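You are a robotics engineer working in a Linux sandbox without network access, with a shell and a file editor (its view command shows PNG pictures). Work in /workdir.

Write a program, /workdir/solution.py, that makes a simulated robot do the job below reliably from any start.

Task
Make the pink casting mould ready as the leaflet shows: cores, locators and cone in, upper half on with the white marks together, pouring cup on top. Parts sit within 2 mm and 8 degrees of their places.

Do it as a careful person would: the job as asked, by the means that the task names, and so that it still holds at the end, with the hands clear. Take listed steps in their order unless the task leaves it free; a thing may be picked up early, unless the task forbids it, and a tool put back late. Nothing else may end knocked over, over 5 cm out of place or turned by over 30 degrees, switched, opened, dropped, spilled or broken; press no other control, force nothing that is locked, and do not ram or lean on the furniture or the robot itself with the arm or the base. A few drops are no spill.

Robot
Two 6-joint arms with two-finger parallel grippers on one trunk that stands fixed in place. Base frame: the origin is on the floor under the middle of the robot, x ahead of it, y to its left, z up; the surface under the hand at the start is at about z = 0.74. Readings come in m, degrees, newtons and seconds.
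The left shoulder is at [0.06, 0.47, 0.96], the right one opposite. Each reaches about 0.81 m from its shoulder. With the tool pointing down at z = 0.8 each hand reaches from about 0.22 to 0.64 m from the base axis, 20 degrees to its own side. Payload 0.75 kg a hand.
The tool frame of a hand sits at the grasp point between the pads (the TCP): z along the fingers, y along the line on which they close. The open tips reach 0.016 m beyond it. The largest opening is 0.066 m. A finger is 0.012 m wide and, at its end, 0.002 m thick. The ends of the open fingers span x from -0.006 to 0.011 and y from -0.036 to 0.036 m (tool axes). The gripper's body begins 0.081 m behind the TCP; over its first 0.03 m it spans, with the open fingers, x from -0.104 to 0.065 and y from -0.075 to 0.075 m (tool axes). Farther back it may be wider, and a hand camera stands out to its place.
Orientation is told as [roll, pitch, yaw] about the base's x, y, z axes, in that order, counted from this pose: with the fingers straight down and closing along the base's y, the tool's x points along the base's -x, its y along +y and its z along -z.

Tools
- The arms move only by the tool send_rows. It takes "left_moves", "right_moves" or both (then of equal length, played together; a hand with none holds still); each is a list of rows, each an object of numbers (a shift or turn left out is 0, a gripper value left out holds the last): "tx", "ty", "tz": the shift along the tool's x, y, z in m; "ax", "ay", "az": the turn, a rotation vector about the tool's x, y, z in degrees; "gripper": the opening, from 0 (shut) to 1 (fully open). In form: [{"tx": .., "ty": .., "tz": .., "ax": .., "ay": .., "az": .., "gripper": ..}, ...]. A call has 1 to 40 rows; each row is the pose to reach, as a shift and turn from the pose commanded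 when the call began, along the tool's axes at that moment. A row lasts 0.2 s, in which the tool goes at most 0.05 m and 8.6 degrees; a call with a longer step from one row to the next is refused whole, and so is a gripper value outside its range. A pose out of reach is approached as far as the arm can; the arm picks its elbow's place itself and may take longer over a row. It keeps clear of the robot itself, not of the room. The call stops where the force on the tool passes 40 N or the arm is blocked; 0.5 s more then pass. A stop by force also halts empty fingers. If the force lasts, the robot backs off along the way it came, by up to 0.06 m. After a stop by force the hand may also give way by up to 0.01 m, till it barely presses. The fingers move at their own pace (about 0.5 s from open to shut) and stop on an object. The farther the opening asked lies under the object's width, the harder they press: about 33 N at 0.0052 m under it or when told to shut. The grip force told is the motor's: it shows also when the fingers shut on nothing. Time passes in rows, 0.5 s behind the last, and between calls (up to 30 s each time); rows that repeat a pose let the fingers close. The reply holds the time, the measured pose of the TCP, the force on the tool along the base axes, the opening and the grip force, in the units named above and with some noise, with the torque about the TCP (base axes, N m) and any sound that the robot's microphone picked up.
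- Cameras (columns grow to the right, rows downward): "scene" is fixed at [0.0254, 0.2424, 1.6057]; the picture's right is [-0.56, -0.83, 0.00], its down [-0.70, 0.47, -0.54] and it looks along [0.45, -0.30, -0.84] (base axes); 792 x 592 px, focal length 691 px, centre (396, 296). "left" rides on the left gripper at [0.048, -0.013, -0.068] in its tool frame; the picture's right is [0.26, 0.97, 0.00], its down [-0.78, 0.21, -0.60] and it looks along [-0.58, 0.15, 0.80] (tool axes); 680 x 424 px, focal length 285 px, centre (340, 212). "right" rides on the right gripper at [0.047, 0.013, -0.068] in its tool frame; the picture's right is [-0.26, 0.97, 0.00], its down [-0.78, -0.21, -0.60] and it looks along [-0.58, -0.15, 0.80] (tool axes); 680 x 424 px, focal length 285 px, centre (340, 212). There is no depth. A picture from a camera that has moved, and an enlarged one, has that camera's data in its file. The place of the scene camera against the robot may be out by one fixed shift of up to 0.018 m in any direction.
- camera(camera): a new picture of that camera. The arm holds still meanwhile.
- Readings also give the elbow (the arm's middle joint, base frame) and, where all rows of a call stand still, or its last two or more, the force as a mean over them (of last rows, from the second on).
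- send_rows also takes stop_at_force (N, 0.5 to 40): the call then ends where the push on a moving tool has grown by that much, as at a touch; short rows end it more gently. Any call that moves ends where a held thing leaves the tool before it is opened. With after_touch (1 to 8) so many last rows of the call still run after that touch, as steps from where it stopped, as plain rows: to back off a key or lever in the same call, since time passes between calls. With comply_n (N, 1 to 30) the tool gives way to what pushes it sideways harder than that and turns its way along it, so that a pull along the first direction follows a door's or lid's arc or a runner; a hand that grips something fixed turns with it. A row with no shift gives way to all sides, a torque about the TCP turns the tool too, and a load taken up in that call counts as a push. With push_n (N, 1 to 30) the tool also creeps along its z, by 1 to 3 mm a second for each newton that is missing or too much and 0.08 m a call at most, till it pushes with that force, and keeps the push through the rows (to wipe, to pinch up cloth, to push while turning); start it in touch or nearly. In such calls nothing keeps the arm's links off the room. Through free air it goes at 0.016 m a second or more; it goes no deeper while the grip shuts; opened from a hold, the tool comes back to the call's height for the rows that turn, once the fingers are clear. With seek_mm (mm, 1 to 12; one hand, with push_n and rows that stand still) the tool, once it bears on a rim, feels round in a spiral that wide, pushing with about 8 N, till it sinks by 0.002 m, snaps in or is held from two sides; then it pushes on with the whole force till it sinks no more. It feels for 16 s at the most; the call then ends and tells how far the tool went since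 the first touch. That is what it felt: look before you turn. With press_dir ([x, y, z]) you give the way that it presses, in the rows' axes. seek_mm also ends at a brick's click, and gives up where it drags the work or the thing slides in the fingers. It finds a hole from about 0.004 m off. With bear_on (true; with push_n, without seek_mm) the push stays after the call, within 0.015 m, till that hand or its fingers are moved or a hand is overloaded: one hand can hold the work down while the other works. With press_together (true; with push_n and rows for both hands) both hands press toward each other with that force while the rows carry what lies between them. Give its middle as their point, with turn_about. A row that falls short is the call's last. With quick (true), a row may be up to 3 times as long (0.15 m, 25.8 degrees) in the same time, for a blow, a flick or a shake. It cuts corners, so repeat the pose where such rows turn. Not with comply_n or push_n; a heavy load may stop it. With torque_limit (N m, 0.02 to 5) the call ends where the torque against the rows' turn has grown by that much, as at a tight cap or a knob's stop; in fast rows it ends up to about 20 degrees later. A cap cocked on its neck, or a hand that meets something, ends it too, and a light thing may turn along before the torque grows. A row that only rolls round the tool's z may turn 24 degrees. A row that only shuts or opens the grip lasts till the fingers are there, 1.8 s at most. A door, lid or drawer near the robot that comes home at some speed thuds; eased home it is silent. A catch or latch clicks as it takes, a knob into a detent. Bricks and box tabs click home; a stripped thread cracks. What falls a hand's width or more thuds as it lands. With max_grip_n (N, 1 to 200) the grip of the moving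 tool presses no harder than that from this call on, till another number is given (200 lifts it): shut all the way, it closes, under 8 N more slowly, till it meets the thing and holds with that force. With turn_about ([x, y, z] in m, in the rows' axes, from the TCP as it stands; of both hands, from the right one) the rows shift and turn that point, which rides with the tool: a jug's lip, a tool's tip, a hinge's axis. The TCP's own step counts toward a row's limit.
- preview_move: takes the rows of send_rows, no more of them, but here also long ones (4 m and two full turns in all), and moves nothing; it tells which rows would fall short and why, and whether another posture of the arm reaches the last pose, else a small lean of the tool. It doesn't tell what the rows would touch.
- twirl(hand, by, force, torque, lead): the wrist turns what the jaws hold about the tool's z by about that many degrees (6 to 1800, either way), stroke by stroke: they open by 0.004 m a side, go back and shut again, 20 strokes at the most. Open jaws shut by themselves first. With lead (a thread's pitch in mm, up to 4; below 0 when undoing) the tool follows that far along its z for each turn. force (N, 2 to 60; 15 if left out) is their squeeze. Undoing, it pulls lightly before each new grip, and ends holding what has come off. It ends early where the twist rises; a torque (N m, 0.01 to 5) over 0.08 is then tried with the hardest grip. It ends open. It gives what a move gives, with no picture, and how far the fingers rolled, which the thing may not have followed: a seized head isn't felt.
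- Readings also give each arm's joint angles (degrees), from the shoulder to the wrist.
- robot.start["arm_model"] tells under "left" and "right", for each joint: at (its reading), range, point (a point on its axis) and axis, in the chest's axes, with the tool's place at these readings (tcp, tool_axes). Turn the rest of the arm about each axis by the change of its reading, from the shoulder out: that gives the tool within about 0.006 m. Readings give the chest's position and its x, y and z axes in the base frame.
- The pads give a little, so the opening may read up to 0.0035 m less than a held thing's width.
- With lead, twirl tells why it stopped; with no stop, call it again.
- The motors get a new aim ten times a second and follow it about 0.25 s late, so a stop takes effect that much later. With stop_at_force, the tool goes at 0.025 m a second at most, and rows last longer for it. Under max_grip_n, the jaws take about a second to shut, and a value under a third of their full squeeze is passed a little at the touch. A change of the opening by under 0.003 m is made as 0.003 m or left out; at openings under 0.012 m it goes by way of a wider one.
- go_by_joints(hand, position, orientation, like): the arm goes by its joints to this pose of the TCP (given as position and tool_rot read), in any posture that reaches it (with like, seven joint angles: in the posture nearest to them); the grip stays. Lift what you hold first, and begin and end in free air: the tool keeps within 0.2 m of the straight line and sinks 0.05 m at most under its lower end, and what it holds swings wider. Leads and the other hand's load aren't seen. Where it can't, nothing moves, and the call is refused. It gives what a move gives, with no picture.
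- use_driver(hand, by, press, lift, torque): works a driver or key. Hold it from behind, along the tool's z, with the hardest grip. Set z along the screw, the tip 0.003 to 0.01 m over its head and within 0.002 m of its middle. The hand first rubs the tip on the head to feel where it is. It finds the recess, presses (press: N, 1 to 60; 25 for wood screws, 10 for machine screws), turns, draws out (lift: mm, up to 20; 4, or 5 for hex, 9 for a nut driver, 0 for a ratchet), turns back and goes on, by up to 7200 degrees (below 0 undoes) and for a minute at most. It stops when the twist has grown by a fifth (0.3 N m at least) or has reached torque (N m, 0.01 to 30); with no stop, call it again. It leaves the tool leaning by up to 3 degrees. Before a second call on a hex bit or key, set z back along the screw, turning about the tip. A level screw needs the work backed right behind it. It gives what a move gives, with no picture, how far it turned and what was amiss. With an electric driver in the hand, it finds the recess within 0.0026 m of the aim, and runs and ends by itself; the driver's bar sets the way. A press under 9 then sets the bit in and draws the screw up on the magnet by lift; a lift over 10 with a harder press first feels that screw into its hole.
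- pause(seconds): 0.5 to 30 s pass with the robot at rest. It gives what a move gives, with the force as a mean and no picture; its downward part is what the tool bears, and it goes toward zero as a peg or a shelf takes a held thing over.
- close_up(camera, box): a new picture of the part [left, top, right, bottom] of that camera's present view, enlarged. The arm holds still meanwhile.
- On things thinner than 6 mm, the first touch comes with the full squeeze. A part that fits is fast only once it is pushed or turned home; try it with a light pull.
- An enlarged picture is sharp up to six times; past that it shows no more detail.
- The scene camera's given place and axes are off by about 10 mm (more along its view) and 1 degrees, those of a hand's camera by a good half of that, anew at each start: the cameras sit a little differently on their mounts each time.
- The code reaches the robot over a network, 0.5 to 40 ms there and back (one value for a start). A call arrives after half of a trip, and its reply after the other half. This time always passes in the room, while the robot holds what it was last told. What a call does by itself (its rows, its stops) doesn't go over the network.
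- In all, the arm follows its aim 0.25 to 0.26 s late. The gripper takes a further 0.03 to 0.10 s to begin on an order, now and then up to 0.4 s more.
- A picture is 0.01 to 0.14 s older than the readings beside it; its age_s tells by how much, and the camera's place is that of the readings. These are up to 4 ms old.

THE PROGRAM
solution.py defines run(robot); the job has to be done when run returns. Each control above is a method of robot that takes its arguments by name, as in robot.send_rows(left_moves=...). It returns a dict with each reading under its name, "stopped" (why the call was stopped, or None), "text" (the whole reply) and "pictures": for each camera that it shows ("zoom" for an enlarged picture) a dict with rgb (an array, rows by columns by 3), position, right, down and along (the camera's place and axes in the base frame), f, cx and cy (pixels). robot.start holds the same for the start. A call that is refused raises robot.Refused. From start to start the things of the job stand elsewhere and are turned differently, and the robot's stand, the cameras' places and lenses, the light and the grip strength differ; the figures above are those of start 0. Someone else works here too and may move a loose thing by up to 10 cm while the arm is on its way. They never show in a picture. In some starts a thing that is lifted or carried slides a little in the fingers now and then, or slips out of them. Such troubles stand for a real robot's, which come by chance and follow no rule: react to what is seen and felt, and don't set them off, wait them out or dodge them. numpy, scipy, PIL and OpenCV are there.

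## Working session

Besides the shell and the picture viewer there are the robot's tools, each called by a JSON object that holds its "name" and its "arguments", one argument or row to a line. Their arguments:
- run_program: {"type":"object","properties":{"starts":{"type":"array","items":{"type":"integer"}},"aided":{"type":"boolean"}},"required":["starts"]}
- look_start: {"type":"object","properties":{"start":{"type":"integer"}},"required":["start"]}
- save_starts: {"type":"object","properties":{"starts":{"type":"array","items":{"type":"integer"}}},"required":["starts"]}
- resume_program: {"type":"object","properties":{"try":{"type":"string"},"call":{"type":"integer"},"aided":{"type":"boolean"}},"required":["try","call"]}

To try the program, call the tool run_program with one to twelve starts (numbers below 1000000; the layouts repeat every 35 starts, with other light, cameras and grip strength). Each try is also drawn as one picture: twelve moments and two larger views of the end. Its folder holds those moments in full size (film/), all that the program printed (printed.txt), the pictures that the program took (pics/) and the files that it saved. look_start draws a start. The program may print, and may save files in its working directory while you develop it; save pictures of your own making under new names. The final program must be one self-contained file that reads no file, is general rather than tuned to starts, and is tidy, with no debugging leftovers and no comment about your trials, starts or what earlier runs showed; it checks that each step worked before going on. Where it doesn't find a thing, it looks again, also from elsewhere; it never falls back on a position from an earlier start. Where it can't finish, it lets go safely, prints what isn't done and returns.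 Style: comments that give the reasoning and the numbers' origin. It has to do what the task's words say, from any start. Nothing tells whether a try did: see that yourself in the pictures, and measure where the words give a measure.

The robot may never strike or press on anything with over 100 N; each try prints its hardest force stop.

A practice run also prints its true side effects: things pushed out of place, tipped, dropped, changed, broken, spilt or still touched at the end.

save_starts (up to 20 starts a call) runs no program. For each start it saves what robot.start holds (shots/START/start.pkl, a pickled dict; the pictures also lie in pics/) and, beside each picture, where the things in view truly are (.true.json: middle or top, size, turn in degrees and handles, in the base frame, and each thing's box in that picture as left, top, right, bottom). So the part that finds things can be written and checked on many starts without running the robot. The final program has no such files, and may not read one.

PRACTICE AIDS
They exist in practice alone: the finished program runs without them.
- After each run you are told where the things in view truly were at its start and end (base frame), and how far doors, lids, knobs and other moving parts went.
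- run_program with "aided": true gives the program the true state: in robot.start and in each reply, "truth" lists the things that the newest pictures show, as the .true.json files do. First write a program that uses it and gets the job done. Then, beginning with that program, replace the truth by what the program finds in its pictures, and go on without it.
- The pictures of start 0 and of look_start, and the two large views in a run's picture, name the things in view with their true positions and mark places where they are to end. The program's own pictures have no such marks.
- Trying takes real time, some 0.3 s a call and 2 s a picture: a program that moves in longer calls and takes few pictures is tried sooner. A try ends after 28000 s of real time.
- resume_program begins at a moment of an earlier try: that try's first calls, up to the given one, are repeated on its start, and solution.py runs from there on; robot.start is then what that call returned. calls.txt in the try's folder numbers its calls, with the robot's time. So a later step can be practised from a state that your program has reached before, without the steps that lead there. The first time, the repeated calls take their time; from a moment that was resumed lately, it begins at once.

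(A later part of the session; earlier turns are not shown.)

```bash
cd /workdir && cat src/h_job.py; cat exp/dbg.py
```

```text
# ---------------------------------------------------------------------------
# The job
# ---------------------------------------------------------------------------

class Job:
    def __init__(self, robot):
        self.scene = Scene(robot)
        self.arm = None
        # The part in the hand, in the hand's frame; the grip's width; where it may be set down.
        self.held, self.width, self.stages = None, 0.0, None
        # Since a part last went home: the hand's poses in the grips tried, and the steps left.
        self.grips, self.patience = [], 0
        self.ready_to_close = False

    def undone(self):
        return [kind for kind in LEAFLET_ORDER if self.scene.empty_seats(kind)]

    def work(self):
        """Take one step after another. A part needs two, and two more for each change of grip."""
        seated, stopped = -1, False
        while self.undone():
            if len(self.scene.seated) > seated:
                seated, self.patience, self.grips = len(self.scene.seated), 30, []
            self.patience -= 1
            if self.patience < 0:
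                raise GivenUp("too many tries have failed")
            try:
                if stopped:
                    self.back_off()
                stopped = False
                self.step(self.undone()[0])
            except Blocked:
                stopped = True

    def step(self, kind):
        scene = self.scene
        if not scene.calibrated:
            scene.prepare()
        elif self.held:
            self.deliver()
        elif not scene.mapped:
            scene.map_bench()
        elif scene.covered:
            self.fetch(UPPER)
        elif kind is UPPER and not self.ready_to_close:
            self.ready_to_close = scene.inspect() and self.undone()[0] is UPPER
        else:
            self.fetch(kind)

    def back_off(self):
        for arm in self.scene.unparked:
            arm.line(shift(z=30) @ arm.hand, 10)
            arm.restate_aim()

    def fetch(self, kind):
        scene = self.scene
        if not scene.lying_about(kind):
            scene.search(kind)
        seats = [scene.mould @ seat for seat in scene.empty_seats(kind)]
        if not seats:
            return
        hand = origin(scene.unparked[0].hand)
        parts = sorted(scene.lying_about(kind), key=lambda part: length(part.middle - hand))
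        spots = scene.bench.free_spots(scene.ground(), kind)
        for part in parts:
            plan = plan_transfer(scene.arms, kind, part.frame, seats, spots, scene.ground(part), self.grips)
            if plan:
                self.arm, hand, self.width, part.frame, targets, left = plan
                self.stages = targets[len(seats):], left[len(seats):]
                return self.pick(part, hand)
        for part in parts if kind is not UPPER else []:
            plan = plan_pinch(scene.arms, kind, part.frame, scene.ground(part), self.grips)
            if plan:
                (self.arm, hand, self.width), self.stages = plan, None
                return self.pick(part, hand)
        if not parts:
            raise GivenUp(f"no {kind.name} can be found")
        # If there is no way to reach a part, most likely it or the bench has been misjudged.
        scene.mapped = False
        self.patience -= 6

    def pick(self, part, hand):
        scene, arm = self.scene, self.arm
        scene.use(arm)
        self.grips.append(hand)
        ground, hold = scene.ground(), inverse(part.frame) @ hand
        # From 40 mm up the part shows between the open fingers.
        rise = np.clip(10 - ground.clearance(hand, hand_points(WIDEST_GAP)), 40, 70)
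        travel(arm, shift(z=rise) @ hand, ground, WIDEST_GAP)
        seen = scene.confirm(arm, part)
        if seen is None:
            return scene.lose(part)
        hand = seen.frame @ hold
        arm.grip(opening_for(self.width))
        arm.line(hand, 7)
        arm.settle(hand, 1.2, 2)
        # The pads centre the part and square it up; the rest of the hand's miss stays.
        miss = step_between(np.eye(4), inverse(arm.hand) @ hand) * [1, 0, 1, 0, 1, 1]
        arm.grip(0)
        if not self.gripping():
            self.let_go()
            return scene.lose(part)
        scene.loose.remove(part)
        self.held = Part(part.kind, nudged(np.eye(4), miss) @ inverse(hold))
        arm.load = part.kind.mass
        self.lift(seen.frame)

    def lift(self, frame):
        """Lift the part from this pose. A heavy one goes up to its full height at once, as the
        arm may be too weak for that farther out; if it doesn't rise, it isn't dragged along."""
        arm = self.arm
        up = shift(z=max(MOULD_TOP + 42 - origin(frame)[Z] if arm.load else 0, 30)) @ arm.hand
        for _ in range(3):
            arm.line(up, 8)
            if origin(up)[Z] - origin(arm.hand)[Z] < 10:
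                return
        self.scene.lose(self.set_down(frame))

    def gripping(self):
        """The thinnest part is 13 mm across, and the pads give by up to 3.5 mm."""
        return 7 < self.arm.gap < self.width + 3

    def let_go(self):
        arm = self.arm
        arm.follow(arm.angles[None], free=False)
        arm.grip(max(opening_for(self.width), arm.gap + 8))
        self.held, arm.load = None, 0.0
        arm.line(shift(z=35) @ arm.hand, 8)

    def see_held(self, sunk=-1):
        """Measure how the part sits in the fingers; gives the fit's score."""
        arm, kind = self.arm, self.held.kind
        part, solid = self.held.carried_by(arm.hand), Above(kind.solid, sunk)
        view = arm.picture() if kind is UPPER else arm.picture(part.middle, 1.8 * kind.height)
        (ahead, across, along), up, still = arm.hand[:3, :3].T, part.frame[:3, Z], np.zeros(3)
        # It can slide along the pads and swing between them, but hardly do anything else.
        lever = part.corners.mean(0) - origin(arm.hand) + 4 * along
        freedom = [np.r_[ahead, still], np.r_[0.3 * across, still], np.r_[along, still]]
        freedom += [np.r_[np.radians(np.cross(turn, lever)), turn]
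                    for turn in [2 * across, 0.5 * np.cross(across, up)] + [4 * up] * (kind is DROP)]
        frame, score = fit_solid(solid, part.frame, [view], np.array(freedom), 6, 0.6)
        for wider in (3, 8):
            found = fit_solid(solid, part.frame, [view], wider * np.array(freedom), 8, 0.6)
            # A wider search always scores a little better, so it counts only if it does so clearly.
            if found[1] > score + 0.08:
                frame, score = found
        marked = turned_to_mark([view], frame) if kind is UPPER else None
        if score > LEAST_SCORE:
            self.held = Part(kind, inverse(arm.hand) @ (frame if marked is None else marked))
        return score

    def hand_for(self, goal, height):
        """The hand's pose that has the held part so high over the goal."""
        return shift(z=height) @ goal @ inverse(self.held.frame)

    def can_put(self, goal):
        """Whether the hand can still bring the part there, now that it may have slid."""
        return np.isfinite(put_costs(self.arm, self.hand_for(goal, 0)[None], self.scene.ground(), -2)[0])

    def carry_over(self, goal, height):
        travel(self.arm, self.hand_for(goal, height), self.scene.ground(), held=self.held)

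    def deliver(self):
        scene, arm, kind = self.scene, self.arm, self.held.kind
        if not self.gripping():
            part, self.held, arm.load = self.held.carried_by(arm.hand), None, 0.0
            return scene.lose(part.carried_by(shift(z=BOARD_TOP + 10 - part.middle[Z])))
        too_soon = kind is UPPER and not self.ready_to_close
        if too_soon or self.stages is None or self.see_held() < LEAST_SCORE:
            return self.set_aside()
        seats = [scene.mould @ seat for seat in scene.empty_seats(kind)]
        put = plan_put(arm, kind, self.held.frame, np.concatenate([seats, self.stages[0]]),
                       np.r_[np.zeros(len(seats)), self.stages[1]], scene.ground())
        if put is None:
            return self.set_aside()
        number, goal = put
        if number < len(seats):
            return self.insert(inverse(scene.mould) @ goal)
        self.carry_over(goal, 25)
        self.see_held()
        if self.can_put(goal):
            scene.loose.append(self.set_down(goal))

    def set_down(self, goal):
        """Lower the part the last bit and let go; gives it as it should now stand."""
        arm = self.arm
        arm.line(self.hand_for(goal, 4), 6)
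        arm.line(self.hand_for(goal, -1), 2, free=False)
        part = self.held.carried_by(arm.hand).settled()
        self.let_go()
        return part

    def put_away(self):
        """Set the part down on a free spot within easy reach, if possible so that it rests."""
        scene, part = self.scene, self.held.carried_by(self.arm.hand)
        ground = scene.ground()
        spots = scene.bench.free_spots(ground, part.kind)
        spot, turn = grid(np.arange(len(spots)), np.arange(0, 360, 30.0))
        # Within 480 mm of a shoulder the hand can lean any way.
        far = np.min([length(spots - shoulder) for shoulder in SHOULDERS.values()], 0) - 480
        remoteness = (far.clip(0) / 60)**2 + length(spots - part.middle) / 300
        for posed in (part.righted(), part):
            foot = np.r_[posed.middle[:2], posed.corners[:, Z].min()]
            goals = shift_to(spots[spot]) @ about(Z, turn) @ shift_to(-foot) @ posed.frame
            costs = put_costs(self.arm, self.hand_for(goals, 2), ground, -2) + remoteness[spot]
            if np.isfinite(costs).any():
                self.carry_over(goals[costs.argmin()], 25)
                return self.set_down(goals[costs.argmin()])
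        raise GivenUp(f"there is no room to put the {part.kind.name} down")

    def set_aside(self):
        """Put the part away and look at it afresh."""
        self.ready_to_close &= self.held.kind is not UPPER
        self.scene.lose(self.put_away())

    def see_mould(self):
        """The lower half's frame as it is seen past the held part, or None."""
        view = self.scene.masked(self.arm.picture(), [self.held.carried_by(self.arm.hand)])
        return self.scene.sight_mould(self.arm, view)

    def insert(self, seat):
        scene, arm, kind = self.scene, self.arm, self.held.kind
        entry, expected = ENTRIES[kind], scene.mould
        # The seated parts stand up to 18 mm over the top.
        self.carry_over(expected @ seat, max(kind.depth, entry) + 22)
        # The upper half hides the lower one; it goes by the look that was taken just before.
        if kind is not UPPER and self.see_mould() is None:
            self.set_aside()
            return scene.find_mould()
        if length(step_between(expected, scene.mould)) > 12:
            return
        for _ in range(2 if kind is UPPER else 4):
            arm.line(arm.swung_up(self.hand_for(scene.mould @ seat, entry), 5), 5)
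            self.see_held()
            mould = None if kind is UPPER else self.see_mould()
            goal = (scene.mould if mould is None else mould) @ seat
            if not self.can_put(goal) or length(step_between(expected @ seat, goal)) > 12:
                return arm.line(shift(z=22) @ arm.hand, 5)
            if self.enter(goal):
                break
        else:
            if kind is not UPPER:
                arm.line(shift(z=30) @ arm.hand, 5)
                return self.set_aside()
        self.ready_to_close = False
        self.let_go()
        self.check_seat(Part(kind, seat))

    def enter(self, goal):
        """One try at the hole; tells whether the part has gone home."""
        arm, kind = self.arm, self.held.kind
        entry = ENTRIES[kind]
        hover = arm.swung_up(self.hand_for(goal, entry), 5)
        miss = step_between(arm.hand, hover)
        if length(miss[:3] * [1, 1, 0.8]) > 2.5 or length(miss[3:]) > 1.2:
            arm.line(hover, 3)
        arm.swing_in(origin(self.held.frame), origin(goal) + [0, 0, entry - 0.5], self.hand_for(goal, -1))
        # The chamfers are 2.3 mm high at most; a part that has got past them is in its hole.
        if self.height_over(goal) > entry - 2.5:
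            arm.seek()
        # There it may jam if the hand pulls sideways; a fresh push from where it is frees it.
        if 1.5 < self.height_over(goal) < entry - 2:
            arm.line(shift(z=-1.5 - self.height_over(goal)) @ arm.hand, 2.5, free=False)
        # Pressed on the rim, the part may have slid up in the fingers; the picture shows that.
        felt = self.height_over(goal)
        self.see_held(entry if kind is not UPPER else -1)
        return max(felt, self.height_over(goal)) < min(entry / 2, 4)

    def height_over(self, goal):
        return origin(self.arm.hand @ self.held.frame)[Z] - origin(goal)[Z]

    def check_seat(self, part):
        """Look at the part that has just been let go in its seat; in doubt, look more closely."""
        scene = self.scene
        if part.kind in INSERTS:
            view = self.arm.picture()
            mould = scene.sight_mould(self.arm, view)
            if mould is not None and is_seated(part, [view.from_within(mould)]):
                return scene.seated.append(part)
        scene.lose(part.carried_by(scene.mould))

    def finish(self):
        """Leave the hands empty and clear of the work."""
        for _ in range(3):
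            try:
                if self.held and self.gripping():
                    self.put_away()
                for arm in list(self.scene.unparked):
                    self.scene.park(arm)
                return
            except Blocked:
                continue
            except GivenUp:
                return


def run(robot):
    job = Job(robot)
    try:
        job.work()
    except GivenUp as reason:
        print(f"Giving up: {reason}.")
    job.finish()
    for kind in job.undone():
        print(f"Not done: {len(job.scene.empty_seats(kind))} x {kind.name}")
import pickle, time, traceback, functools
np.set_printoptions(precision=1,suppress=True,linewidth=200)
REC=[]; MOVES=[]; G=dict(n=0,truth=[],off=np.zeros(3)); LOG=open('log.txt','w',buffering=1)
KN={'drop core':DROP,'round core':ROUND,'domed locator':LOCATOR,'spreader cone':CONE,'upper mould half':UPPER,'pouring cup':CUP}
def log(*a): print('%4d'%G['n'],*a,file=LOG)
def say(*a):
    log(*a); G['said']=G.get('said',0)+1
    if G['said']<8 or a[0].startswith(('END','Trace','OUT')): print(G['n'],' '.join(map(str,a))[:(900 if a[0].startswith('Trace') else 90)])
BUDGET=1100
class OutOfCalls(Exception): pass
class Spy:
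    def __init__(s,r): s.r=r; s.start=r.start; s.Refused=r.Refused
    def __getattr__(s,n):
        f=getattr(s.r,n)
        def g(**k):
            try: r=f(**k)
            except s.r.Refused as e: say('REFUSED',n,e); raise
            G['n']+=1
            if G['n']>BUDGET: raise OutOfCalls()
            if r.get('stopped'): (log if 'seek_mm' in k else say)('STOPPED',n,r['stopped'])
            extra=[l for l in r.get('text','').split('\n') if n in('send_rows','go_by_joints') and not l.startswith(('clock','left_','right_','chest','left joints allow','right joints allow')) and 'stops so far' not in l]
            if extra: log('TEXT',extra)
            if 'truth' in r and r.get('pictures'): G['truth']=r['truth']
            return r
        return g
def wrap(owner,name):
    def deco(f):
        old=getattr(owner,name) if owner else globals()[name]
        def new(*a,**k): return f(old,*a,**k)
        setattr(owner,name,new) if owner else globals().__setitem__(name,new)
    return deco
def true_of(part):
    T=[t for t in G['truth'] if KN.get(t['name']) is part.kind]
    for t in G['truth']:
        if t['name']=='lower mould half' and 'offset' not in G and G['job'].scene.bench.board is not None: G['offset']=origin(G['job'].scene.mould)-np.array(t['centre'])*1000-[0,0,10]
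    if not T: return ''
    t=min(T,key=lambda t:length(np.array(t['centre'])*1000-part.middle))
    return 'TRUE %s t%s'%(np.array(t['centre'])*1000+G.get('offset',0)-part.middle,t['tilt'])
def desc(p): return '%s %s lean %.0f'%(p.kind.name,p.middle.round(),lean(p.frame))
@wrap(Arm,'picture')
def _(old,s,*a):
    v=old(s,*a); n=G['n']; cv2.imwrite(f'x_{n}.jpg',v.rgb[...,::-1],[cv2.IMWRITE_JPEG_QUALITY,95,cv2.IMWRITE_JPEG_SAMPLING_FACTOR,cv2.IMWRITE_JPEG_SAMPLING_FACTOR_444])
    REC.append(dict(name=n,f=v.focal,cx=v.middle[0]+.5,cy=v.middle[1]+.5,place=v.place,hand=s.hand,gap=s.gap,side=s.side,angles=s.angles,truth=G['truth'],fits=[],mould=s.calibration.mould())); v.rec=REC[-1]; return v
@wrap(Arm,'follow')
def _(old,s,path,*a,**k):
    b=s.angles; old(s,path,*a,**k); MOVES.append(dict(n=G['n'],side=s.side,before=b,goal=path[-1],aim=s.aim,got=s.angles,way=s.way,load=s.load,force=s.reply[s.side+'_wrist_force'],free=k.get('free',True)))
@wrap(Arm,'restate_aim')
def _(old,s): (say if G['n']>2 and not G.get('seeking') else log)('restate',s.side,s.aim-s.angles); old(s)
@wrap(Arm,'find_mount')
def _(old,s): r=old(s); log('mount',s.side,'%.2f'%r[0],step_between(usual_mount(s.side),r[1])); return r
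@wrap(Calibration,'learn')
def _(old,s,side,angles,m,sp):
    e=step_between(s.mould(),m); r=old(s,side,angles,m,sp); (log if r else say)('  learn',side,e,r); return r
@wrap(Scene,'sight_mould')
def _(old,s,a,v):
    r=old(s,a,v); v.rec['seen']=r if r is None else inverse(v.place)@r
    if r is None: log('  mould not seen')
    return r
@wrap(Scene,'survey')
def _(old,s,p,*a):
    log('survey',len(p),a); old(s,p,*a); m={k.name:s.missing(k) for k in LEAFLET_ORDER if s.missing(k)}; (say if m else log)('missing',m)
    if 'scene' not in G: G['scene']=1; pickle.dump((s.calibration.state,s.bench.fixed.astype(np.float16),np.packbits(s.bench.bare),s.bench.board,[(p.kind.name,p.frame) for p in s.loose]),open('scene.pkl','wb'))
@wrap(Scene,'examine')
def _(old,s,p): log('examine',p); old(s,p)
@wrap(None,'recognise')
def _(old,P,p):
    r=old(P,p); log('  recognise',r[0] and desc(Part(*r[:2])),'%.2f'%r[2],r[0] and true_of(Part(*r[:2])))
    for q in P:
        if r[0]: q.view.rec['fits'].append((r[0].name,inverse(q.view.place)@r[1]))
    return r
@wrap(None,'fit_solid')
def _(old,solid,frame,views,*a):
    r=old(solid,frame,views,*a); G.setdefault('fits',[]).append((r,frame,views)); del G['fits'][:-3]; return r
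def note_fit(kind,frame,view): view.rec['fits'].append((kind.name,inverse(view.place)@frame))
@wrap(Scene,'confirm')
def _(old,s,a,p):
    r=old(s,a,p); (f,sc),_,V=G['fits'][-1]; note_fit(p.kind,f,V[0]); (log if r else say)('  confirm',p.kind.name,'%.2f'%sc,r is not None,step_between(p.frame,f),true_of(Part(p.kind,f))); return r
@wrap(Scene,'lose')
def _(old,s,p): (log if p.kind in(UPPER,CUP) else say)('LOSE',desc(p)); old(s,p)
@wrap(Job,'pick')
def _(old,s,p,h):
    log('PICK',desc(p),s.arm.side,'tilt %.0f'%(180-lean(h)),'camdown' if h[2,0]<0 else 'camup','roll %.0f'%np.degrees(np.arcsin(h[2,1])),'width %.1f'%s.width,'PINCH' if s.stages is None else ''); old(s,p,h); log('  gap',s.arm.gap)
@wrap(Job,'see_held')
def _(old,s,*a):
    b=s.held; r=old(s,*a); m=shift_to(b.kind.middle); note_fit(b.kind,s.arm.hand@s.held.frame,G['fits'][-1][2][0])
    log('  held %.2f %.2f %.2f'%tuple(x[0][1] for x in G['fits'][-3:]),step_between(b.frame@m,s.held.frame@m),'gap %.1f'%s.arm.gap,true_of(s.held.carried_by(s.arm.hand))); return r
@wrap(Job,'gripping')
def _(old,s):
    r=old(s)
    if not r: say('NO GRIP gap %.1f'%s.arm.gap)
    return r
@wrap(Job,'can_put')
def _(old,s,g):
    r=old(s,g)
    if not r: say('CANNOT PUT')
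    return r
@wrap(Arm,'seek')
def _(old,s):
    a=s.hand; t=s.reply['clock']; G['seeking']=1; G['tries']+=.1; old(s); G['seeking']=0; log('  seek',step_between(a,s.hand),'dt %.0f'%(s.reply['clock']-t))
@wrap(Job,'lift')
def _(old,s,f):
    a=s.arm.hand; n=G['n']; tq=gravity_torques(s.arm.side,s.arm.angles,s.arm.load)[1]; old(s,f)
    if s.arm.load or G['n']-n>1: log('  lift tq %.1f'%tq,step_between(a,s.arm.hand),G['n']-n)
@wrap(Job,'carry_over')
def _(old,s,g,h):
    old(s,g,h); log('  carried',step_between(s.hand_for(g,h),s.arm.hand),'tq %.1f'%gravity_torques(s.arm.side,s.arm.angles,s.arm.load)[1])
@wrap(Arm,'swing_in')
def _(old,s,foot,mouth,end):
    n=G['n']; a=carry(s.hand,foot[None])[0]-mouth; old(s,foot,mouth,end); log('  swing from',a,'calls',G['n']-n,'to',carry(s.hand,foot[None])[0]-carry(end,foot[None])[0]-[0,0,1])
@wrap(Job,'enter')
def _(old,s,g):
    G['tries']+=1; b=s.held; r=old(s,g); T=true_of(s.held.carried_by(s.arm.hand))
    log('  down',r,step_between(g,s.arm.hand@b.frame)[:3],step_between(g,s.arm.hand@s.held.frame),s.arm.reply[s.arm.side+'_wrist_force'],T); return r
@wrap(None,'upper_half_under')
def _(old,V,neck):
    f,sc=old(V,neck); log('  upper',origin(f),'lean %.1f score %.2f'%(lean(f),sc),true_of(Part(UPPER,f)))
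    for v in V: note_fit(UPPER,f,v)
    return f,sc
@wrap(Scene,'sight_closed_mould')
def _(old,s,v):
    m=s.mould; r=old(s,v); (f,sc)=max((x[0] for x in G['fits'][-2:] if x[2][0] is v),key=lambda x:x[1]); log('  closed %.2f'%sc,step_between(m,f)[:3]); note_fit(UPPER,f,v); return r
@wrap(Scene,'inspect')
def _(old,s): log('inspect'); G['insp']=1; r=old(s); G['insp']=0; log('inspected',r,len(s.seated)); return r
@wrap(Job,'set_down')
def _(old,s,g): log('SET DOWN',desc(Part(s.held.kind,g)),'tilt %.0f'%(180-lean(s.hand_for(g,0)))); r=old(s,g); log('  at',step_between(g,r.frame)); return r
@wrap(Job,'set_aside')
def _(old,s): say('ASIDE',s.held.kind.name); return old(s)
@wrap(Job,'insert')
def _(old,s,seat):
    h=s.hand_for(s.scene.mould@seat,0); log('INSERT',s.held.kind.name,origin(seat),'tilt %.0f'%(180-lean(h)),'camdown' if h[2,0]<0 else 'camup'); G['tries']=0; k=s.held.kind; old(s,seat); G.setdefault('all',[]).append(k.name[0]+'%g'%G['tries'])
@wrap(Arm,'settle')
def _(old,s,h,*a): e=step_between(h,s.hand); n=G['n']; old(s,h,*a); log('  settle',e[:3],'->',step_between(h,s.hand),G['n']-n)
@wrap(None,'is_seated')
def _(old,p,V):
    r=old(p,V); (a,_,_),(b,_,_)=G['fits'][-2:]
    for v in V: note_fit(p.kind,a[0],v)
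    (log if r or G.get('insp') else say)('  seated',p.kind.name,r,'%.2f %.2f'%(a[1],b[1]),'%.1f %.1f'%(p.misfit(a[0]),p.misfit(b[0])),true_of(p.carried_by(G['job'].scene.mould))); return r
@wrap(Job,'__init__')
def _(old,s,r): G['job']=s; old(s,r)
@wrap(None,'run')
def _(old,robot):
    t=time.time(); c=time.process_time()
    try: old(Spy(robot))
    except OutOfCalls: say('OUT OF CALLS')
    except Exception: say(traceback.format_exc())
    pickle.dump(dict(rec=REC,moves=MOVES),open('rec.pkl','wb'))
    say('END %.0fs cpu %.0fs pics %d'%(time.time()-t,time.process_time()-c,len(REC)),*G.get('all',[]))
```

```bash
cd /workdir && cat exp/raw2.py; cat exp/s7.py; cat exp/an4.py; ls runs | tail -30; df -h /workdir | tail -1
```

```text
import pickle,glob
import core
from core import *
from scipy.optimize import least_squares
np.set_printoptions(precision=3,suppress=True,linewidth=200)
for f in sorted(glob.glob('runs/015_*/trials.pkl'))[:5]:
    R=pickle.load(open(f,'rb'))['raw']
    for side in('left','right'):
        J=[];P=[]
        for n,s,r in R:
            if s!=side: continue
            turn = Rotation.from_euler("xyz", r[f"{side}_tool_rot"], degrees=True).as_matrix()
            P.append(frame_of(1000 * np.array(r[f"{side}_position"]), turn) @ FINGERS_DOWN)
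            j=np.delete(r[side+'_joint angles'],2)-[0,0,90,0,0,0]; J.append(j*([-1,1,1,-1,1,-1] if side=='left' else 1))
        J,P=map(np.array,(J,P))
        if len(J)<100: continue
        sh=SHOULDERS[side].copy()
        def res(p):
            core.UPPER_ARM=np.array([p[0],0,300.]); core.WRIST_TO_TCP=p[1]; core.SHOULDERS[side]=sh+p[2:5]
            r=step_between(tcp_of(side,J),P); core.SHOULDERS[side]=sh; return r
        s=least_squares(lambda p:(res(p)/[.25,.25,.25,.05,.05,.05]).ravel(),[60,200,0,0,0]); r=res(s.x); print(f[5:16],side,len(J),s.x,'mean',r.mean(0),'sd',r.std(0)); r=res(np.array([59.55,199.7,0,0,.2]));print('    fixed',r.mean(0),r.std(0))
        # repeated readings
        same=(J[1:]==J[:-1]).all(1); d=step_between(P[:-1],P[1:])[same]; print('    same joints',same.sum(),d.std(0)/2**.5)
from dev import *
import sys
state,fixed,bare,board,loose=pickle.load(open('runs/013_start7/scene.pkl','rb'))
KN={k.name:k for k in LEAFLET_ORDER}
class R: pass
R.start=pickle.load(open('shots/7/start.pkl','rb'))
s=Scene(R); s.calibration.state=state; s.bench.fixed=fixed.astype(np.float32); s.bench.bare=np.unpackbits(bare).reshape(800,500)>0; s.bench.board=board; s.mould_found=True
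s.loose=[Part(KN[n],f) for n,f in loose]
print(origin(board),origin(s.mould))
for p in s.loose: print(p.kind.name,p.middle,lean(p.frame),p.frame[2,:3])
p=[p for p in s.loose if p.kind is DROP and lean(p.frame)>45][0]; print(p.frame)
g=s.ground(p)
im=cv2.applyColorMap(((g.heights-735)*2.5).clip(0,255).astype(np.uint8),cv2.COLORMAP_TURBO); cv2.circle(im,tuple(cells_of(p.middle).tolist()),3,(255,255,255),1)
cv2.imwrite('v/m.png',cv2.resize(im[200:650,50:420],None,fx=2,fy=2,interpolation=cv2.INTER_NEAREST))
seats=[s.mould@x for x in DROP.seats]; spots=s.bench.free_spots(s.ground(),DROP)
print(plan_transfer(s.arms,DROP,p.frame,seats,spots,g,[])is not None,plan_pinch(s.arms,DROP,p.frame,g,[]))
import re,glob,sys
import numpy as np
np.set_printoptions(precision=1,suppress=True,linewidth=220)
V=lambda s:np.array(s.split(),float)
rows=[]
for f in sorted(sum([glob.glob('runs/%s_*/log.txt'%a) for a in sys.argv[1:]],[])):
    k=None; seek=None
    for l in open(f):
        m=re.search(r'INSERT (\w+).*tilt (\d+) (\w+)',l)
        if m: k=m[1]; tilt=m[2]+m[3][3]
        m=re.search(r'swing from \[(.*?)\] calls (\d+) to \[(.*?)\]',l)
        if m: a,c,b=V(m[1]),int(m[2]),V(m[3]); seek=None
        m=re.search(r'seek \[(.*?)\] dt (\d+)',l)
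        if m: seek=V(m[1]),int(m[2])
        m=re.search(r'(\d+) +down (\w+) \[(.*?)\] \[(.*?)\].* t(\d+)',l)
        if m: rows.append((seek is not None,k,np.hypot(*b[:2]),b[2],c,tilt,m[2],seek,V(m[3])[2],int(m[5]),f.split('/')[1],m[1]))
for k in sorted({r[1] for r in rows}):
    R=[r for r in rows if r[1]==k]; print(k,'n',len(R),'direct ok',sum(not r[0] and r[6]=='True' for r in R),'direct fail',sum(not r[0] and r[6]!='True' for r in R),'seek ok',sum(r[0] and r[6]=='True' for r in R),'seek fail',sum(r[0] and r[6]!='True' for r in R))
for r in sorted(rows,key=lambda r:r[:3]):
    if r[0] or r[6]!='True': print('%-8s off %.1f z %4.1f calls %d %4s %-5s'%r[1:7],r[7] and (r[7][0][:3],r[7][1]),'end %.1f t%d %s %s'%r[8:])
013_start2
013_start23
013_start3
013_start31
013_start5
013_start7
013_start8
014_start12
014_start18
014_start2
014_start3
015_start12
015_start16
015_start18
015_start29
015_start3
015_start4
015_start7
015_start8
016_start7
017_start0
017_start1
017_start11
017_start16
017_start18
017_start20
017_start4
017_start6
017_start7
017_start9
/dev/vda        252G  3.2G   78G   4% /
```

```bash
cd /workdir && cat src/c_vision.py src/c_wparts.py
```

```text
# ---------------------------------------------------------------------------
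# Pictures
# ---------------------------------------------------------------------------

def blurred(image, sigma):
    return cv2.GaussianBlur(image, (0, 0), sigma)


def sample(image, pixels, outside=0):
    pixels = np.asarray(pixels, np.float32)
    table = pixels.reshape(len(pixels), -1, 2)
    values = cv2.remap(image, table, None, cv2.INTER_LINEAR, borderValue=[outside] * 4)
    return values.reshape(pixels.shape[:-1] + image.shape[2:])


def correlation(a, b):
    return ((a - a.mean()) * (b - b.mean())).mean() / (a.std() * b.std() + 1e-9) if len(a) else 0.0


class View:
    """A picture and where it was taken from; the camera's axes are right, down and along."""

    def __init__(self, picture, place):
        self.rgb = picture["rgb"]
        self.focal = picture["f"]
        self.middle = np.array([picture["cx"], picture["cy"]]) - 0.5
        self.place = place
        self.free = np.ones(self.rgb.shape[:2], np.uint8)
        self.edge_maps = {}

    @property
    def eye(self):
        return origin(self.place)

    def pixels(self, points):
        seen = (points - self.eye) @ self.place[:3, :3]
        return seen[..., :2] / np.maximum(seen[..., 2:], 1) * self.focal + self.middle

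    def rays(self, pixels):
        slopes = (np.asarray(pixels) - self.middle) / self.focal
        return unit(np.concatenate([slopes, 1 + 0 * slopes[..., :1]], -1) @ self.place[:3, :3].T)

    def on_plane(self, pixels, height):
        rays = self.rays(pixels)
        return self.eye + rays * (height - self.eye[Z]) / np.minimum(rays[..., Z:], -1e-3)

    def scale(self, point):
        """Pixels to the millimetre at that point."""
        return self.focal / np.maximum((point - self.eye) @ self.place[:3, Z], 1)

    def cover(self, corners, margin=0):
        """Mask of the pixels that the hull of these points covers."""
        mask = np.zeros_like(self.free)
        hull = cv2.convexHull(np.clip(self.pixels(corners), -2e4, 2e4).round().astype(np.int32))
        cv2.fillConvexPoly(mask, hull, 1)
        if margin >= 1:
            cv2.polylines(mask, [hull], True, 1, 2 * int(margin))
        return mask

    def hide(self, corners, margin):
        self.free = self.free & 1 - self.cover(corners, margin)

    def from_within(self, frame):
        """The same view with its place given in that frame."""
        view = copy.copy(self)
        view.place = inverse(frame) @ self.place
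        return view

    def shows(self, points):
        return sample(self.free, self.pixels(points)) > 0

    def normals(self, points, spans):
        """Normals and lengths of small pieces of edge in the picture."""
        along = self.pixels(points + spans / 2) - self.pixels(points - spans / 2)
        return unit(np.stack([along[:, 1], -along[:, 0]], -1)), length(along)

    def slopes(self, points, normals, pivot):
        """How far each point goes along its normal for a nudge about the pivot, in pixels."""
        seen = (points - self.eye) @ self.place[:3, :3]
        inward = -(normals * seen[:, :2]).sum(1) / seen[:, 2]
        pull = (np.c_[normals, inward] * self.focal / seen[:, 2:]) @ self.place[:3, :3].T
        return np.c_[pull, np.radians(np.cross(points - pivot, pull))]

    def edges(self, width):
        """Edge direction as a double-angle vector, of about the same size for faint and strong
        edges, since polished steel mirrors the wood and hardly stands out from it."""
        if 0 not in self.edge_maps:
            shades = np.log(blurred(self.rgb.astype(np.float32), 1.1) + 20)
            down, right = np.gradient(shades, axis=(0, 1))
            xx, yy, xy = (right * right).sum(2), (down * down).sum(2), (right * down).sum(2)
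            around = blurred(xx + yy, 2.5) + 0.012**2
            self.edge_maps[0] = np.dstack([xx - yy, 2 * xy]) / around[..., None] / 2
        if width not in self.edge_maps:
            self.edge_maps[width] = blurred(self.edge_maps[0], width) * np.hypot(1, width / 1.2)
        return self.edge_maps[width]


# ---------------------------------------------------------------------------
# Fitting a solid to the edges in pictures
# ---------------------------------------------------------------------------

TRIALS = np.random.default_rng(0).normal(size=(400, 6))


def edge_tables(solid, frame, views, pivot, reach):
    """For the outline's points: the edge strength along their normals, how a nudge moves
    them along that table, and their weights. `reach` is the search's width in mm."""
    tables, slopes, weights = [], [], []
    for view in views:
        points, spans = solid.outline(carry(inverse(frame), view.eye[None])[0])
        points, spans = carry(frame, points), spans @ frame[:3, :3].T
        shown = view.shows(points) if len(points) else []
        if np.sum(shown) < 5:
            continue
        points, spans = points[shown], spans[shown]
        normals, sizes = view.normals(points, spans)
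        scale = view.scale(pivot)
        pitch = max(reach * scale / 20, 0.3)
        line = view.pixels(points)[:, None] + np.arange(-20, 21)[:, None] * pitch * normals[:, None]
        width = 0 if pitch < 0.8 else 2 ** int(np.log2(pitch * 1.5))
        doubled = np.c_[normals[:, 0]**2 - normals[:, 1]**2, 2 * normals[:, 0] * normals[:, 1]]
        tables.append((sample(view.edges(width), line) * doubled[:, None]).sum(-1).clip(-0.2, 1))
        slopes.append(view.slopes(points, normals, pivot) / pitch)
        weights.append(sizes / scale)
    if not tables:
        return None
    return np.concatenate(tables), np.concatenate(slopes), np.concatenate(weights)


def fit_solid(solid, frame, views, freedom, rounds=5, shrink=0.5, caution=0.005):
    """Move the frame till the outline lies on edges; gives the frame and the share that does.

    Each row of `freedom` is a nudge, about the solid's middle, by which the frame may be off.
    Many nudges are tried at once, and the search then narrows around the best of them. Using up
    a row costs `caution` of the score, so the frame stays put in ways that the views don't show.
    """
    middle = shift_to(solid.corners.mean(0))
    pose, spread, score = frame @ middle, np.asarray(freedom, float), 0.0
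    size = length(solid.corners - origin(middle)).max()
    in_rows, gone = np.linalg.pinv(spread), np.zeros(6)
    for _ in range(rounds):
        reach = 2.5 * length(np.sqrt((spread**2).sum(0)) * np.repeat([0.7, size / 100], 3))
        found = edge_tables(solid, pose @ inverse(middle), views, origin(pose), reach)
        if found is None:
            return frame, 0.0
        tables, slopes, weights = found
        starts = np.arange(len(tables)) * 41
        best, width = np.zeros(6), spread
        for _ in range(3):
            steps = np.vstack([best, best + TRIALS[:, :len(width)] @ width])
            places = (steps @ slopes.T + 20.5).clip(0, 40).astype(int) + starts
            scores = tables.ravel()[places] @ weights / weights.sum()
            order = np.argsort(caution * length((gone + steps) @ in_rows)**2 - scores)
            best, score = steps[order[0]], scores[order[0]]
            rivals = steps[order[:12]] - best
            _, sizes, axes = np.linalg.svd(np.vstack([rivals, width]) / 4, False)
            width = (sizes[:, None] * axes)[:len(spread)]
        pose, spread, gone = nudged(pose, best), spread * shrink, gone + best
    return pose @ inverse(middle), score


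# ---------------------------------------------------------------------------
# The lower half. Its frame lies in the middle of its top, with x towards the
# white mark. Its engraving gives the camera's place to about 0.1 mm.
# ---------------------------------------------------------------------------

WHITE_MARK = np.array([[77, -8, 0], [77, 8, 0], [89.5, 0, 0.0]])
RIM, RECESS, RAY = range(3)


def engraving():
    """Dark discs (middle, radius) and grooves (start, end, width, kind) in the top."""
    discs, grooves, middle = [(np.zeros(3), 20.0)], [], np.zeros(3)
    for holes, radius in ((ROUND_HOLES, 11.1), (DROP_HOLES, 9.6), (LOCATOR_HOLES, 7.3)):
        discs += [(out * level(bearing), radius) for out, bearing in holes]
    for out, bearing in ROUND_HOLES + DROP_HOLES:
        grooves.append((middle, out * level(bearing), 3.7, RECESS))
    for out, bearing in DROP_HOLES:
        for angle in np.linspace(-140, 140, 19):
            start, reach = out * level(bearing), 19.5 + 4 * np.cos(np.radians(angle))
            grooves.append((start, start + reach * level(bearing + angle), 2.0, RAY))
    return discs, grooves


def engraved_depth(points):
    """How far inside the engraving these points lie; below zero outside it."""
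    discs, grooves = engraving()
    depths = [radius - length(points - middle) for middle, radius in discs]
    for start, end, width, _ in grooves:
        share = ((points - start) @ (end - start) / length(end - start)**2).clip(0, 1)
        depths.append(width / 2 - length(points - start - share[..., None] * (end - start)))
    return np.max(depths, 0)


def engraving_edges():
    """Points on the edges, their normals towards the brighter side, and their kinds."""
    discs, grooves = engraving()
    circle = level(np.arange(0, 360, 3.0))
    edges = [(MOULD_RADIUS * way, -way, RIM) for way in circle]
    for middle, radius in discs:
        circle = level(np.linspace(0, 360, int(2.4 * radius), endpoint=False))
        edges += [(middle + radius * way, way, RECESS) for way in circle if radius != 9.6]
    for start, end, width, kind in grooves:
        way = unit(end - start)
        for out in (13, length(end - start) - 1.5) if kind == RAY else np.arange(23, 44, 4.5):
            for normal in level(heading(way) + np.array([-90, 90])):
                edges.append((start + out * way + width / 2 * normal, normal, kind))
    points, normals, kinds = map(np.array, zip(*edges))
    open_side = engraved_depth(points + 0.8 * normals) < -0.3
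    return points[open_side], normals[open_side], kinds[open_side]


def flat_grid(half, pitch):
    steps = np.arange(-half, half + pitch / 2, pitch)
    return np.stack([*np.meshgrid(steps, steps), np.zeros((len(steps),) * 2)], -1)


ENGRAVING_EDGES = engraving_edges()
DISC_PICTURE = (MOULD_RADIUS + 0.5 - length(flat_grid(100, 1))).clip(0, 1).astype(np.float32)
ENGRAVING_PICTURE = (engraved_depth(flat_grid(100, 1)) + 0.5).clip(0, 1).astype(np.float32)


def pinkness(rgb):
    """Above zero on the mould: more red over green than wood or brass has."""
    shades = np.log(rgb.astype(np.float32) + 6)
    red, yellow = shades[..., 0] - shades[..., 1], shades[..., 1] - shades[..., 2]
    return np.minimum(red - 0.3, red - yellow - 0.08)


def from_above(view, frame, half, pitch):
    """The frame's x-y plane as seen from above, and where the picture shows it."""
    pixels = view.pixels(carry(frame, flat_grid(half, pitch)))
    return sample(blurred(view.rgb, 0.7), pixels), sample(view.free, pixels) > 0


def match_engraving(view, frame, span, turns):
    """The best place and turn of the engraving near the frame, to a millimetre or two."""
    image, shown = from_above(view, frame, 100 + span, 1)
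    pink = (pinkness(image) > 0) & (image[..., 0] > 25) & shown
    red = image[..., 0].astype(np.float32) * pink
    bright = cv2.dilate(cv2.blur(red, (3, 3)), np.ones((31, 31), np.uint8))
    dark = ((bright - red) / (bright + 1) / 0.4).clip(0, 1) * pink
    other = ~pink & shown & (image[..., 0] > 90)
    outline = cv2.matchTemplate((1.0 * pink - other).astype(np.float32), DISC_PICTURE - 0.5,
                                cv2.TM_CCORR)
    pattern = blurred((dark - 0.25 * pink).astype(np.float32), 1.5)
    matches = []
    for turn in turns:
        template = cv2.warpAffine(ENGRAVING_PICTURE - 0.25 * DISC_PICTURE,
                                  cv2.getRotationMatrix2D((100, 100), -float(turn), 1), (201, 201))
        scores = cv2.matchTemplate(pattern, template, cv2.TM_CCORR) + outline / 6
        _, score, _, (column, row) = cv2.minMaxLoc(scores)
        matches.append((score, column - span, row - span, turn))
    _, x, y, turn = max(matches)
    return frame @ shift(x, y) @ about(Z, float(turn))


def track_engraving(view, frame, reaches=(5, 4, 3, 1.5, 0.8, 0.6)):
    """The lower half's frame and its covariance from the edges near a guess, or None."""
    image = blurred(view.rgb, 0.6).astype(np.float32)
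    shade, pink = image[..., 0] - 0.5 * image[..., 1], pinkness(image)
    along = np.linspace(-1, 1, 25)
    for reach in reaches:
        # The rays stand 3 mm apart, so they join in only once the guess is close.
        marks, outward, kinds = ENGRAVING_EDGES
        used = ((kinds != RAY) | (reach < 1)) & view.shows(carry(frame, marks))
        if used.sum() < 40:
            return None
        marks, outward, kinds = marks[used], outward[used] @ frame[:3, :3].T, kinds[used]
        points = carry(frame, marks)
        pixels = view.pixels(points)
        normals, _ = view.normals(points, np.cross(frame[:3, Z], outward))
        scales = ((view.pixels(points + 0.1 * outward) - pixels) * normals).sum(1) * 10
        normals, scales = normals * np.sign(scales)[:, None], abs(scales)
        half = np.maximum(scales * reach, 1.5)
        line = pixels[:, None] + (half[:, None] * along)[..., None] * normals[:, None]
        ahead = 0.75 * normals[:, None]
        high, low = sample(shade, line + ahead), sample(shade, line - ahead)
        on_pink = ((sample(pink, line + 2 * ahead) > 0) & (sample(view.free, line) > 0)
                   & ((sample(pink, line - 2 * ahead) > 0) | (kinds == RIM)[:, None]))
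        rise = high - low
        rows, peak = np.arange(len(rise)), (rise * on_pink * (1 - 0.3 * along**2)).argmax(1)
        peak = peak.clip(1, 23)
        before, top, after = (rise[rows, peak + step] for step in (-1, 0, 1))
        between = (0.5 * (before - after) / np.minimum(before - 2 * top + after, -1e-6)).clip(-1, 1)
        found = (on_pink[rows, peak] & (top >= np.maximum(before, after))
                 & (top > 0.04 * (high + low + 10)[rows, peak]) & ((kinds != RAY) | (scales > 0.9)))
        if found.sum() < 30:
            return None
        targets = (pixels + (half * (along[peak] + between / 12))[:, None] * normals)[found]
        for _ in range(4):
            points = carry(frame, marks[found])
            misses = ((view.pixels(points) - targets) * normals[found]).sum(1)
            slopes = view.slopes(points, normals[found], origin(frame))
            weighted = slopes.T / (1 + (misses / (0.2 * half[found]))**2)
            certainty = weighted @ slopes + np.diag([1e-3] * 3 + [1e-2] * 3)
            frame = nudged(frame, -np.linalg.solve(certainty, weighted @ misses))
    close = (abs(misses) < np.maximum(0.6, 0.25 * scales[found])).sum()
    if close < max(40, 0.25 * (used.sum() - ((kinds == RAY) & (scales <= 0.9)).sum())):
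        return None
    return frame, np.linalg.inv(certainty)


def mark_evidence(view, frame):
    """How well the white mark and the locator holes, which break the symmetry, fit the frame."""
    spots = [out * level(bearing) for out, bearing in LOCATOR_HOLES] + [WHITE_MARK.mean(0)]
    points = carry(frame, np.array(spots))
    beside = carry(frame, np.array([carry(about(Z, 11.0), spot[None])[0] for spot in spots]))
    green = blurred(view.rgb[..., 1], 1).astype(np.float32) + 6
    ratio = np.log(sample(green, view.pixels(points), 1) / sample(green, view.pixels(beside), 1))
    return ((ratio * [-1, -1, -1, 1] / 0.4).clip(-1, 1) - 0.5) @ (view.shows(points) * 1.0)


def pink_discs(view):
    """Middles of the two places in the picture that look most like a mould half."""
    table = shift(450, -50, MOULD_TOP)
    image, shown = from_above(view, table, 500, 4)
    pink = (pinkness(image) > 0) & (image[..., 0] > 25) & shown
    disc = cv2.resize(DISC_PICTURE, (51, 51), interpolation=cv2.INTER_AREA)
    votes = cv2.filter2D((pink - 0.7 * (shown & ~pink)).astype(np.float32), -1, disc / disc.sum())
    middles = []
    for _ in range(2):
        _, share, _, (column, row) = cv2.minMaxLoc(votes)
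        if share > 0.25:
            middles.append(origin(table) + [4 * column - 500, 4 * row - 500, 0])
        cv2.circle(votes, (column, row), 35, 0, -1)
    return middles


def find_lower_half(view):
    """The lower half's frame and covariance, wherever in the picture it is, or None."""
    for middle in pink_discs(view):
        found = track_engraving(view, match_engraving(view, shift_to(middle), 30, range(0, 90, 5)))
        if found:
            quarters = [found[0] @ about(Z, 90.0 * quarter) for quarter in range(4)]
            evidence = [mark_evidence(view, frame) for frame in quarters]
            if np.diff(sorted(evidence))[-1] > 0.6:
                return track_engraving(view, quarters[np.argmax(evidence)], (1.5, 0.8, 0.6))
    return None


# ---------------------------------------------------------------------------
# Recognising a part from close by
# ---------------------------------------------------------------------------

UNSEEN, WOOD, PINK, BRASS, DARK, GREY, WHITE, OTHER = range(8)
# Log brightness, log red over green and log green over blue of the bench's wood.
USUAL_WOOD = np.array([4.75, 0.18, 0.35])


def colours(view):
    """The colour class of each pixel, taken relative to the wood, which cancels a colour cast."""
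    rgb = blurred(view.rgb.astype(np.float32), 0.8)
    red, green, blue = np.moveaxis(np.log(rgb + 6), -1, 0)
    tones = np.dstack([green, red - green, green - blue])
    woody = (abs(tones - USUAL_WOOD) < [0.8, 0.1, 0.15]).all(-1) & (view.free > 0)
    wood = np.median(tones[woody], 0) if woody.mean() > 0.03 else USUAL_WOOD
    light, redder, yellower = np.moveaxis(tones - wood, -1, 0)
    neutral = (abs(redder + 0.13) < 0.13) & (abs(yellower + 0.3) < 0.18)
    classes = {UNSEEN: view.free == 0, PINK: pinkness(rgb) > 0,
               BRASS: (yellower > 0.25) & (redder > -0.12), DARK: light < -1.2 + 0.5 * neutral,
               GREY: neutral & (light < 0), WHITE: neutral,
               WOOD: (abs(redder) < 0.11) & (abs(yellower) < 0.25)}
    return np.select(list(classes.values()), list(classes), OTHER).astype(np.uint8)


def shrunk(mask, pixels):
    return cv2.distanceTransform(mask.astype(np.uint8), cv2.DIST_L2, 5) > pixels


def grown(mask, pixels):
    return ~shrunk(~mask, pixels)


def opened(mask, pixels):
    """The mask without what is thinner than twice that."""
    return grown(shrunk(mask, pixels), pixels)


class Patch:
    """The patch of brass, steel or black nearest to a point; its area is 0 if there is none."""

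    def __init__(self, view, point):
        labels, scale, self.view, self.area = colours(view), view.scale(point), view, 0.0
        pixel, nearest = view.pixels(point), 22 * scale
        near = view.cover(point[None], 44 * scale) > 0
        for family in ([BRASS], [DARK, GREY, WHITE]):
            mask = opened(np.isin(labels, family) & near, 1.2 * scale).astype(np.uint8)
            count, numbers, stats, middles = cv2.connectedComponentsWithStats(mask)
            for number in range(1, count):
                area = stats[number, cv2.CC_STAT_AREA] / scale**2
                distance = length(middles[number] - pixel) - 0.25 * np.sqrt(area) * scale
                if area > 35 and distance < nearest:
                    nearest, self.area, self.mask = distance, area, numbers == number
                    self.sight = view, view.rays(middles[number])
        if self.area:
            self.shares = np.bincount(labels[self.mask], minlength=8) / self.mask.sum()

    def kinds(self):
        """What it may be. The limits are wide, as polished sides take on the wood's colour."""
        dark = self.shares[DARK]
        if self.shares[BRASS]:
            return [DROP]
        fitting = {LOCATOR: self.area < 450 and dark > 0.15, ROUND: self.area < 450 and dark < 0.5,
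                   CONE: 150 < self.area < 900 and dark < 0.5, CUP: self.area > 600}
        return [kind for kind in fitting if fitting[kind]]

    def share_inside(self, kind, frame):
        corners = carry(frame, kind.solid.corners)
        return self.view.cover(corners, self.view.scale(origin(frame)))[self.mask].mean()


def meeting_point(sights, point):
    """Where these (view, ray) pairs meet; along a single ray it stays near the point."""
    across = [np.eye(3) - np.outer(ray, ray) for _, ray in sights]
    pull = sum(part @ (view.eye - point) for part, (view, _) in zip(across, sights))
    return point + np.linalg.solve(sum(across) + 0.01 * np.eye(3), pull)


def guesses(kind, point):
    """Frames for each way in which such a part may stand, lean or lie, with its top at the point."""
    for tip, spin in [*kind.rests, (35, 0)]:
        yaws = np.arange(0, 180 if kind.two_ended and tip == 90 else 360, 22.5)
        for yaw in yaws if tip % 180 or kind.keyed else [0.0]:
            frame = kind.resting(np.zeros(3), yaw, tip, spin)
            corners = carry(frame, kind.solid.corners)
            top = corners[corners[:, Z] > (0 if kind is DROP else 0.55) * corners[:, Z].max() - 1]
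            yield shift_to(point - (top.min(0) + top.max(0)) / 2) @ frame


def recognise(patches, point):
    """The kind, frame and score of the part that explains these patches best."""
    views = [patch.view for patch in patches]
    point = meeting_point([patch.sight for patch in patches], point)

    def fit(kind, frame, *search):
        frame, score = fit_solid(kind.solid, frame, views, *search)
        score *= np.mean([patch.share_inside(kind, frame) for patch in patches])
        # Leaning on something is rarer than resting, which decides between like outlines.
        return kind, frame, score * (1 if kind.rest_of(frame) is not None else 0.9)

    best = (None, None, 0.0)
    for kind in {kind for patch in patches for kind in patch.kinds()}:
        wide = 5 if kind is CUP else 2.5
        fits = [fit(kind, frame, np.diag([wide, wide, wide, 6, 6, 6]), 2)
                for frame in guesses(kind, point)]
        for _, frame, _ in sorted(fits, key=lambda found: -found[2])[:6]:
            found = fit(kind, frame, np.diag([1, 1, 1, 5, 5, 5.0]), 6, 0.6)
            best = max(best, found, key=lambda found: found[2])
    return best


def spread_of(sideways, height, tilt, turn=0.0):
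    """A freedom for fit_solid along and about the base's axes."""
    sizes = np.array([sideways, sideways, height, tilt, tilt, turn], float)
    return np.diag(sizes)[sizes > 0]


def turned_to_mark(views, frame):
    """The upper half's frame turned so that its x points at the white mark; None if not seen."""
    flat = flat_grid(90, 0.5)
    band = (length(flat) > 72) & (length(flat) < MOULD_RADIUS - 1.5)
    for view in views:
        image, shown = from_above(view, frame @ shift(z=MOULD_THICKNESS), 90, 0.5)
        green = image[..., 1].astype(float)
        if not (band & shown).any():
            continue
        white = band & shown & (pinkness(image) < -0.1) & (green > 1.3 * np.median(green[band & shown]))
        # The mark is a triangle of 100 mm2, that is 400 of these cells.
        if 200 < white.sum() < 700:
            middle = np.median(flat[white], 0)
            near = band & (length(flat - middle) < 12)
            if shown[near].all() and white[near].sum() > 200:
                return frame @ about(Z, heading(flat[white & near].mean(0)))
    return None


def neck_pixel(view):
    """The steel ring on the upper half's neck, which shows as a hole of 1500 mm2 in the pink."""
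    pink = (pinkness(blurred(view.rgb, 1)) > 0).astype(np.uint8)
    outlines, family = cv2.findContours(pink, cv2.RETR_CCOMP, cv2.CHAIN_APPROX_NONE)
    for number, outline in enumerate(outlines):
        if family[0, number, 3] >= 0 and len(outline) > 20:
            flat = view.on_plane(outline[:, 0], MOULD_TOP + 30)[:, :2].astype(np.float32)
            area, radius = cv2.contourArea(flat), cv2.minEnclosingCircle(flat)[1]
            if 950 < area < 2300 and area > 0.65 * np.pi * radius**2:
                return outline[:, 0].mean(0)
    return None


def upper_half_under(views, neck):
    """The frame and score of the upper half whose neck ends at this point; it may lie aslant."""
    turns = [np.eye(4)] + [about(Z, yaw) @ about(Y, tilt) @ about(Z, -yaw)
                           for yaw, tilt in zip(*grid(np.arange(0, 360, 45.0), [7.0, 14.0]))]
    fits = [fit_solid(UPPER.solid, shift_to(neck) @ turn @ shift(z=-UPPER.height), views,
                      spread_of(2, 2, 2), 3) for turn in turns]
    frame, _ = max(fits, key=lambda fit: fit[1])
    return fit_solid(UPPER.solid, frame, views, spread_of(1, 1.5, 1), 5, 0.6)
```

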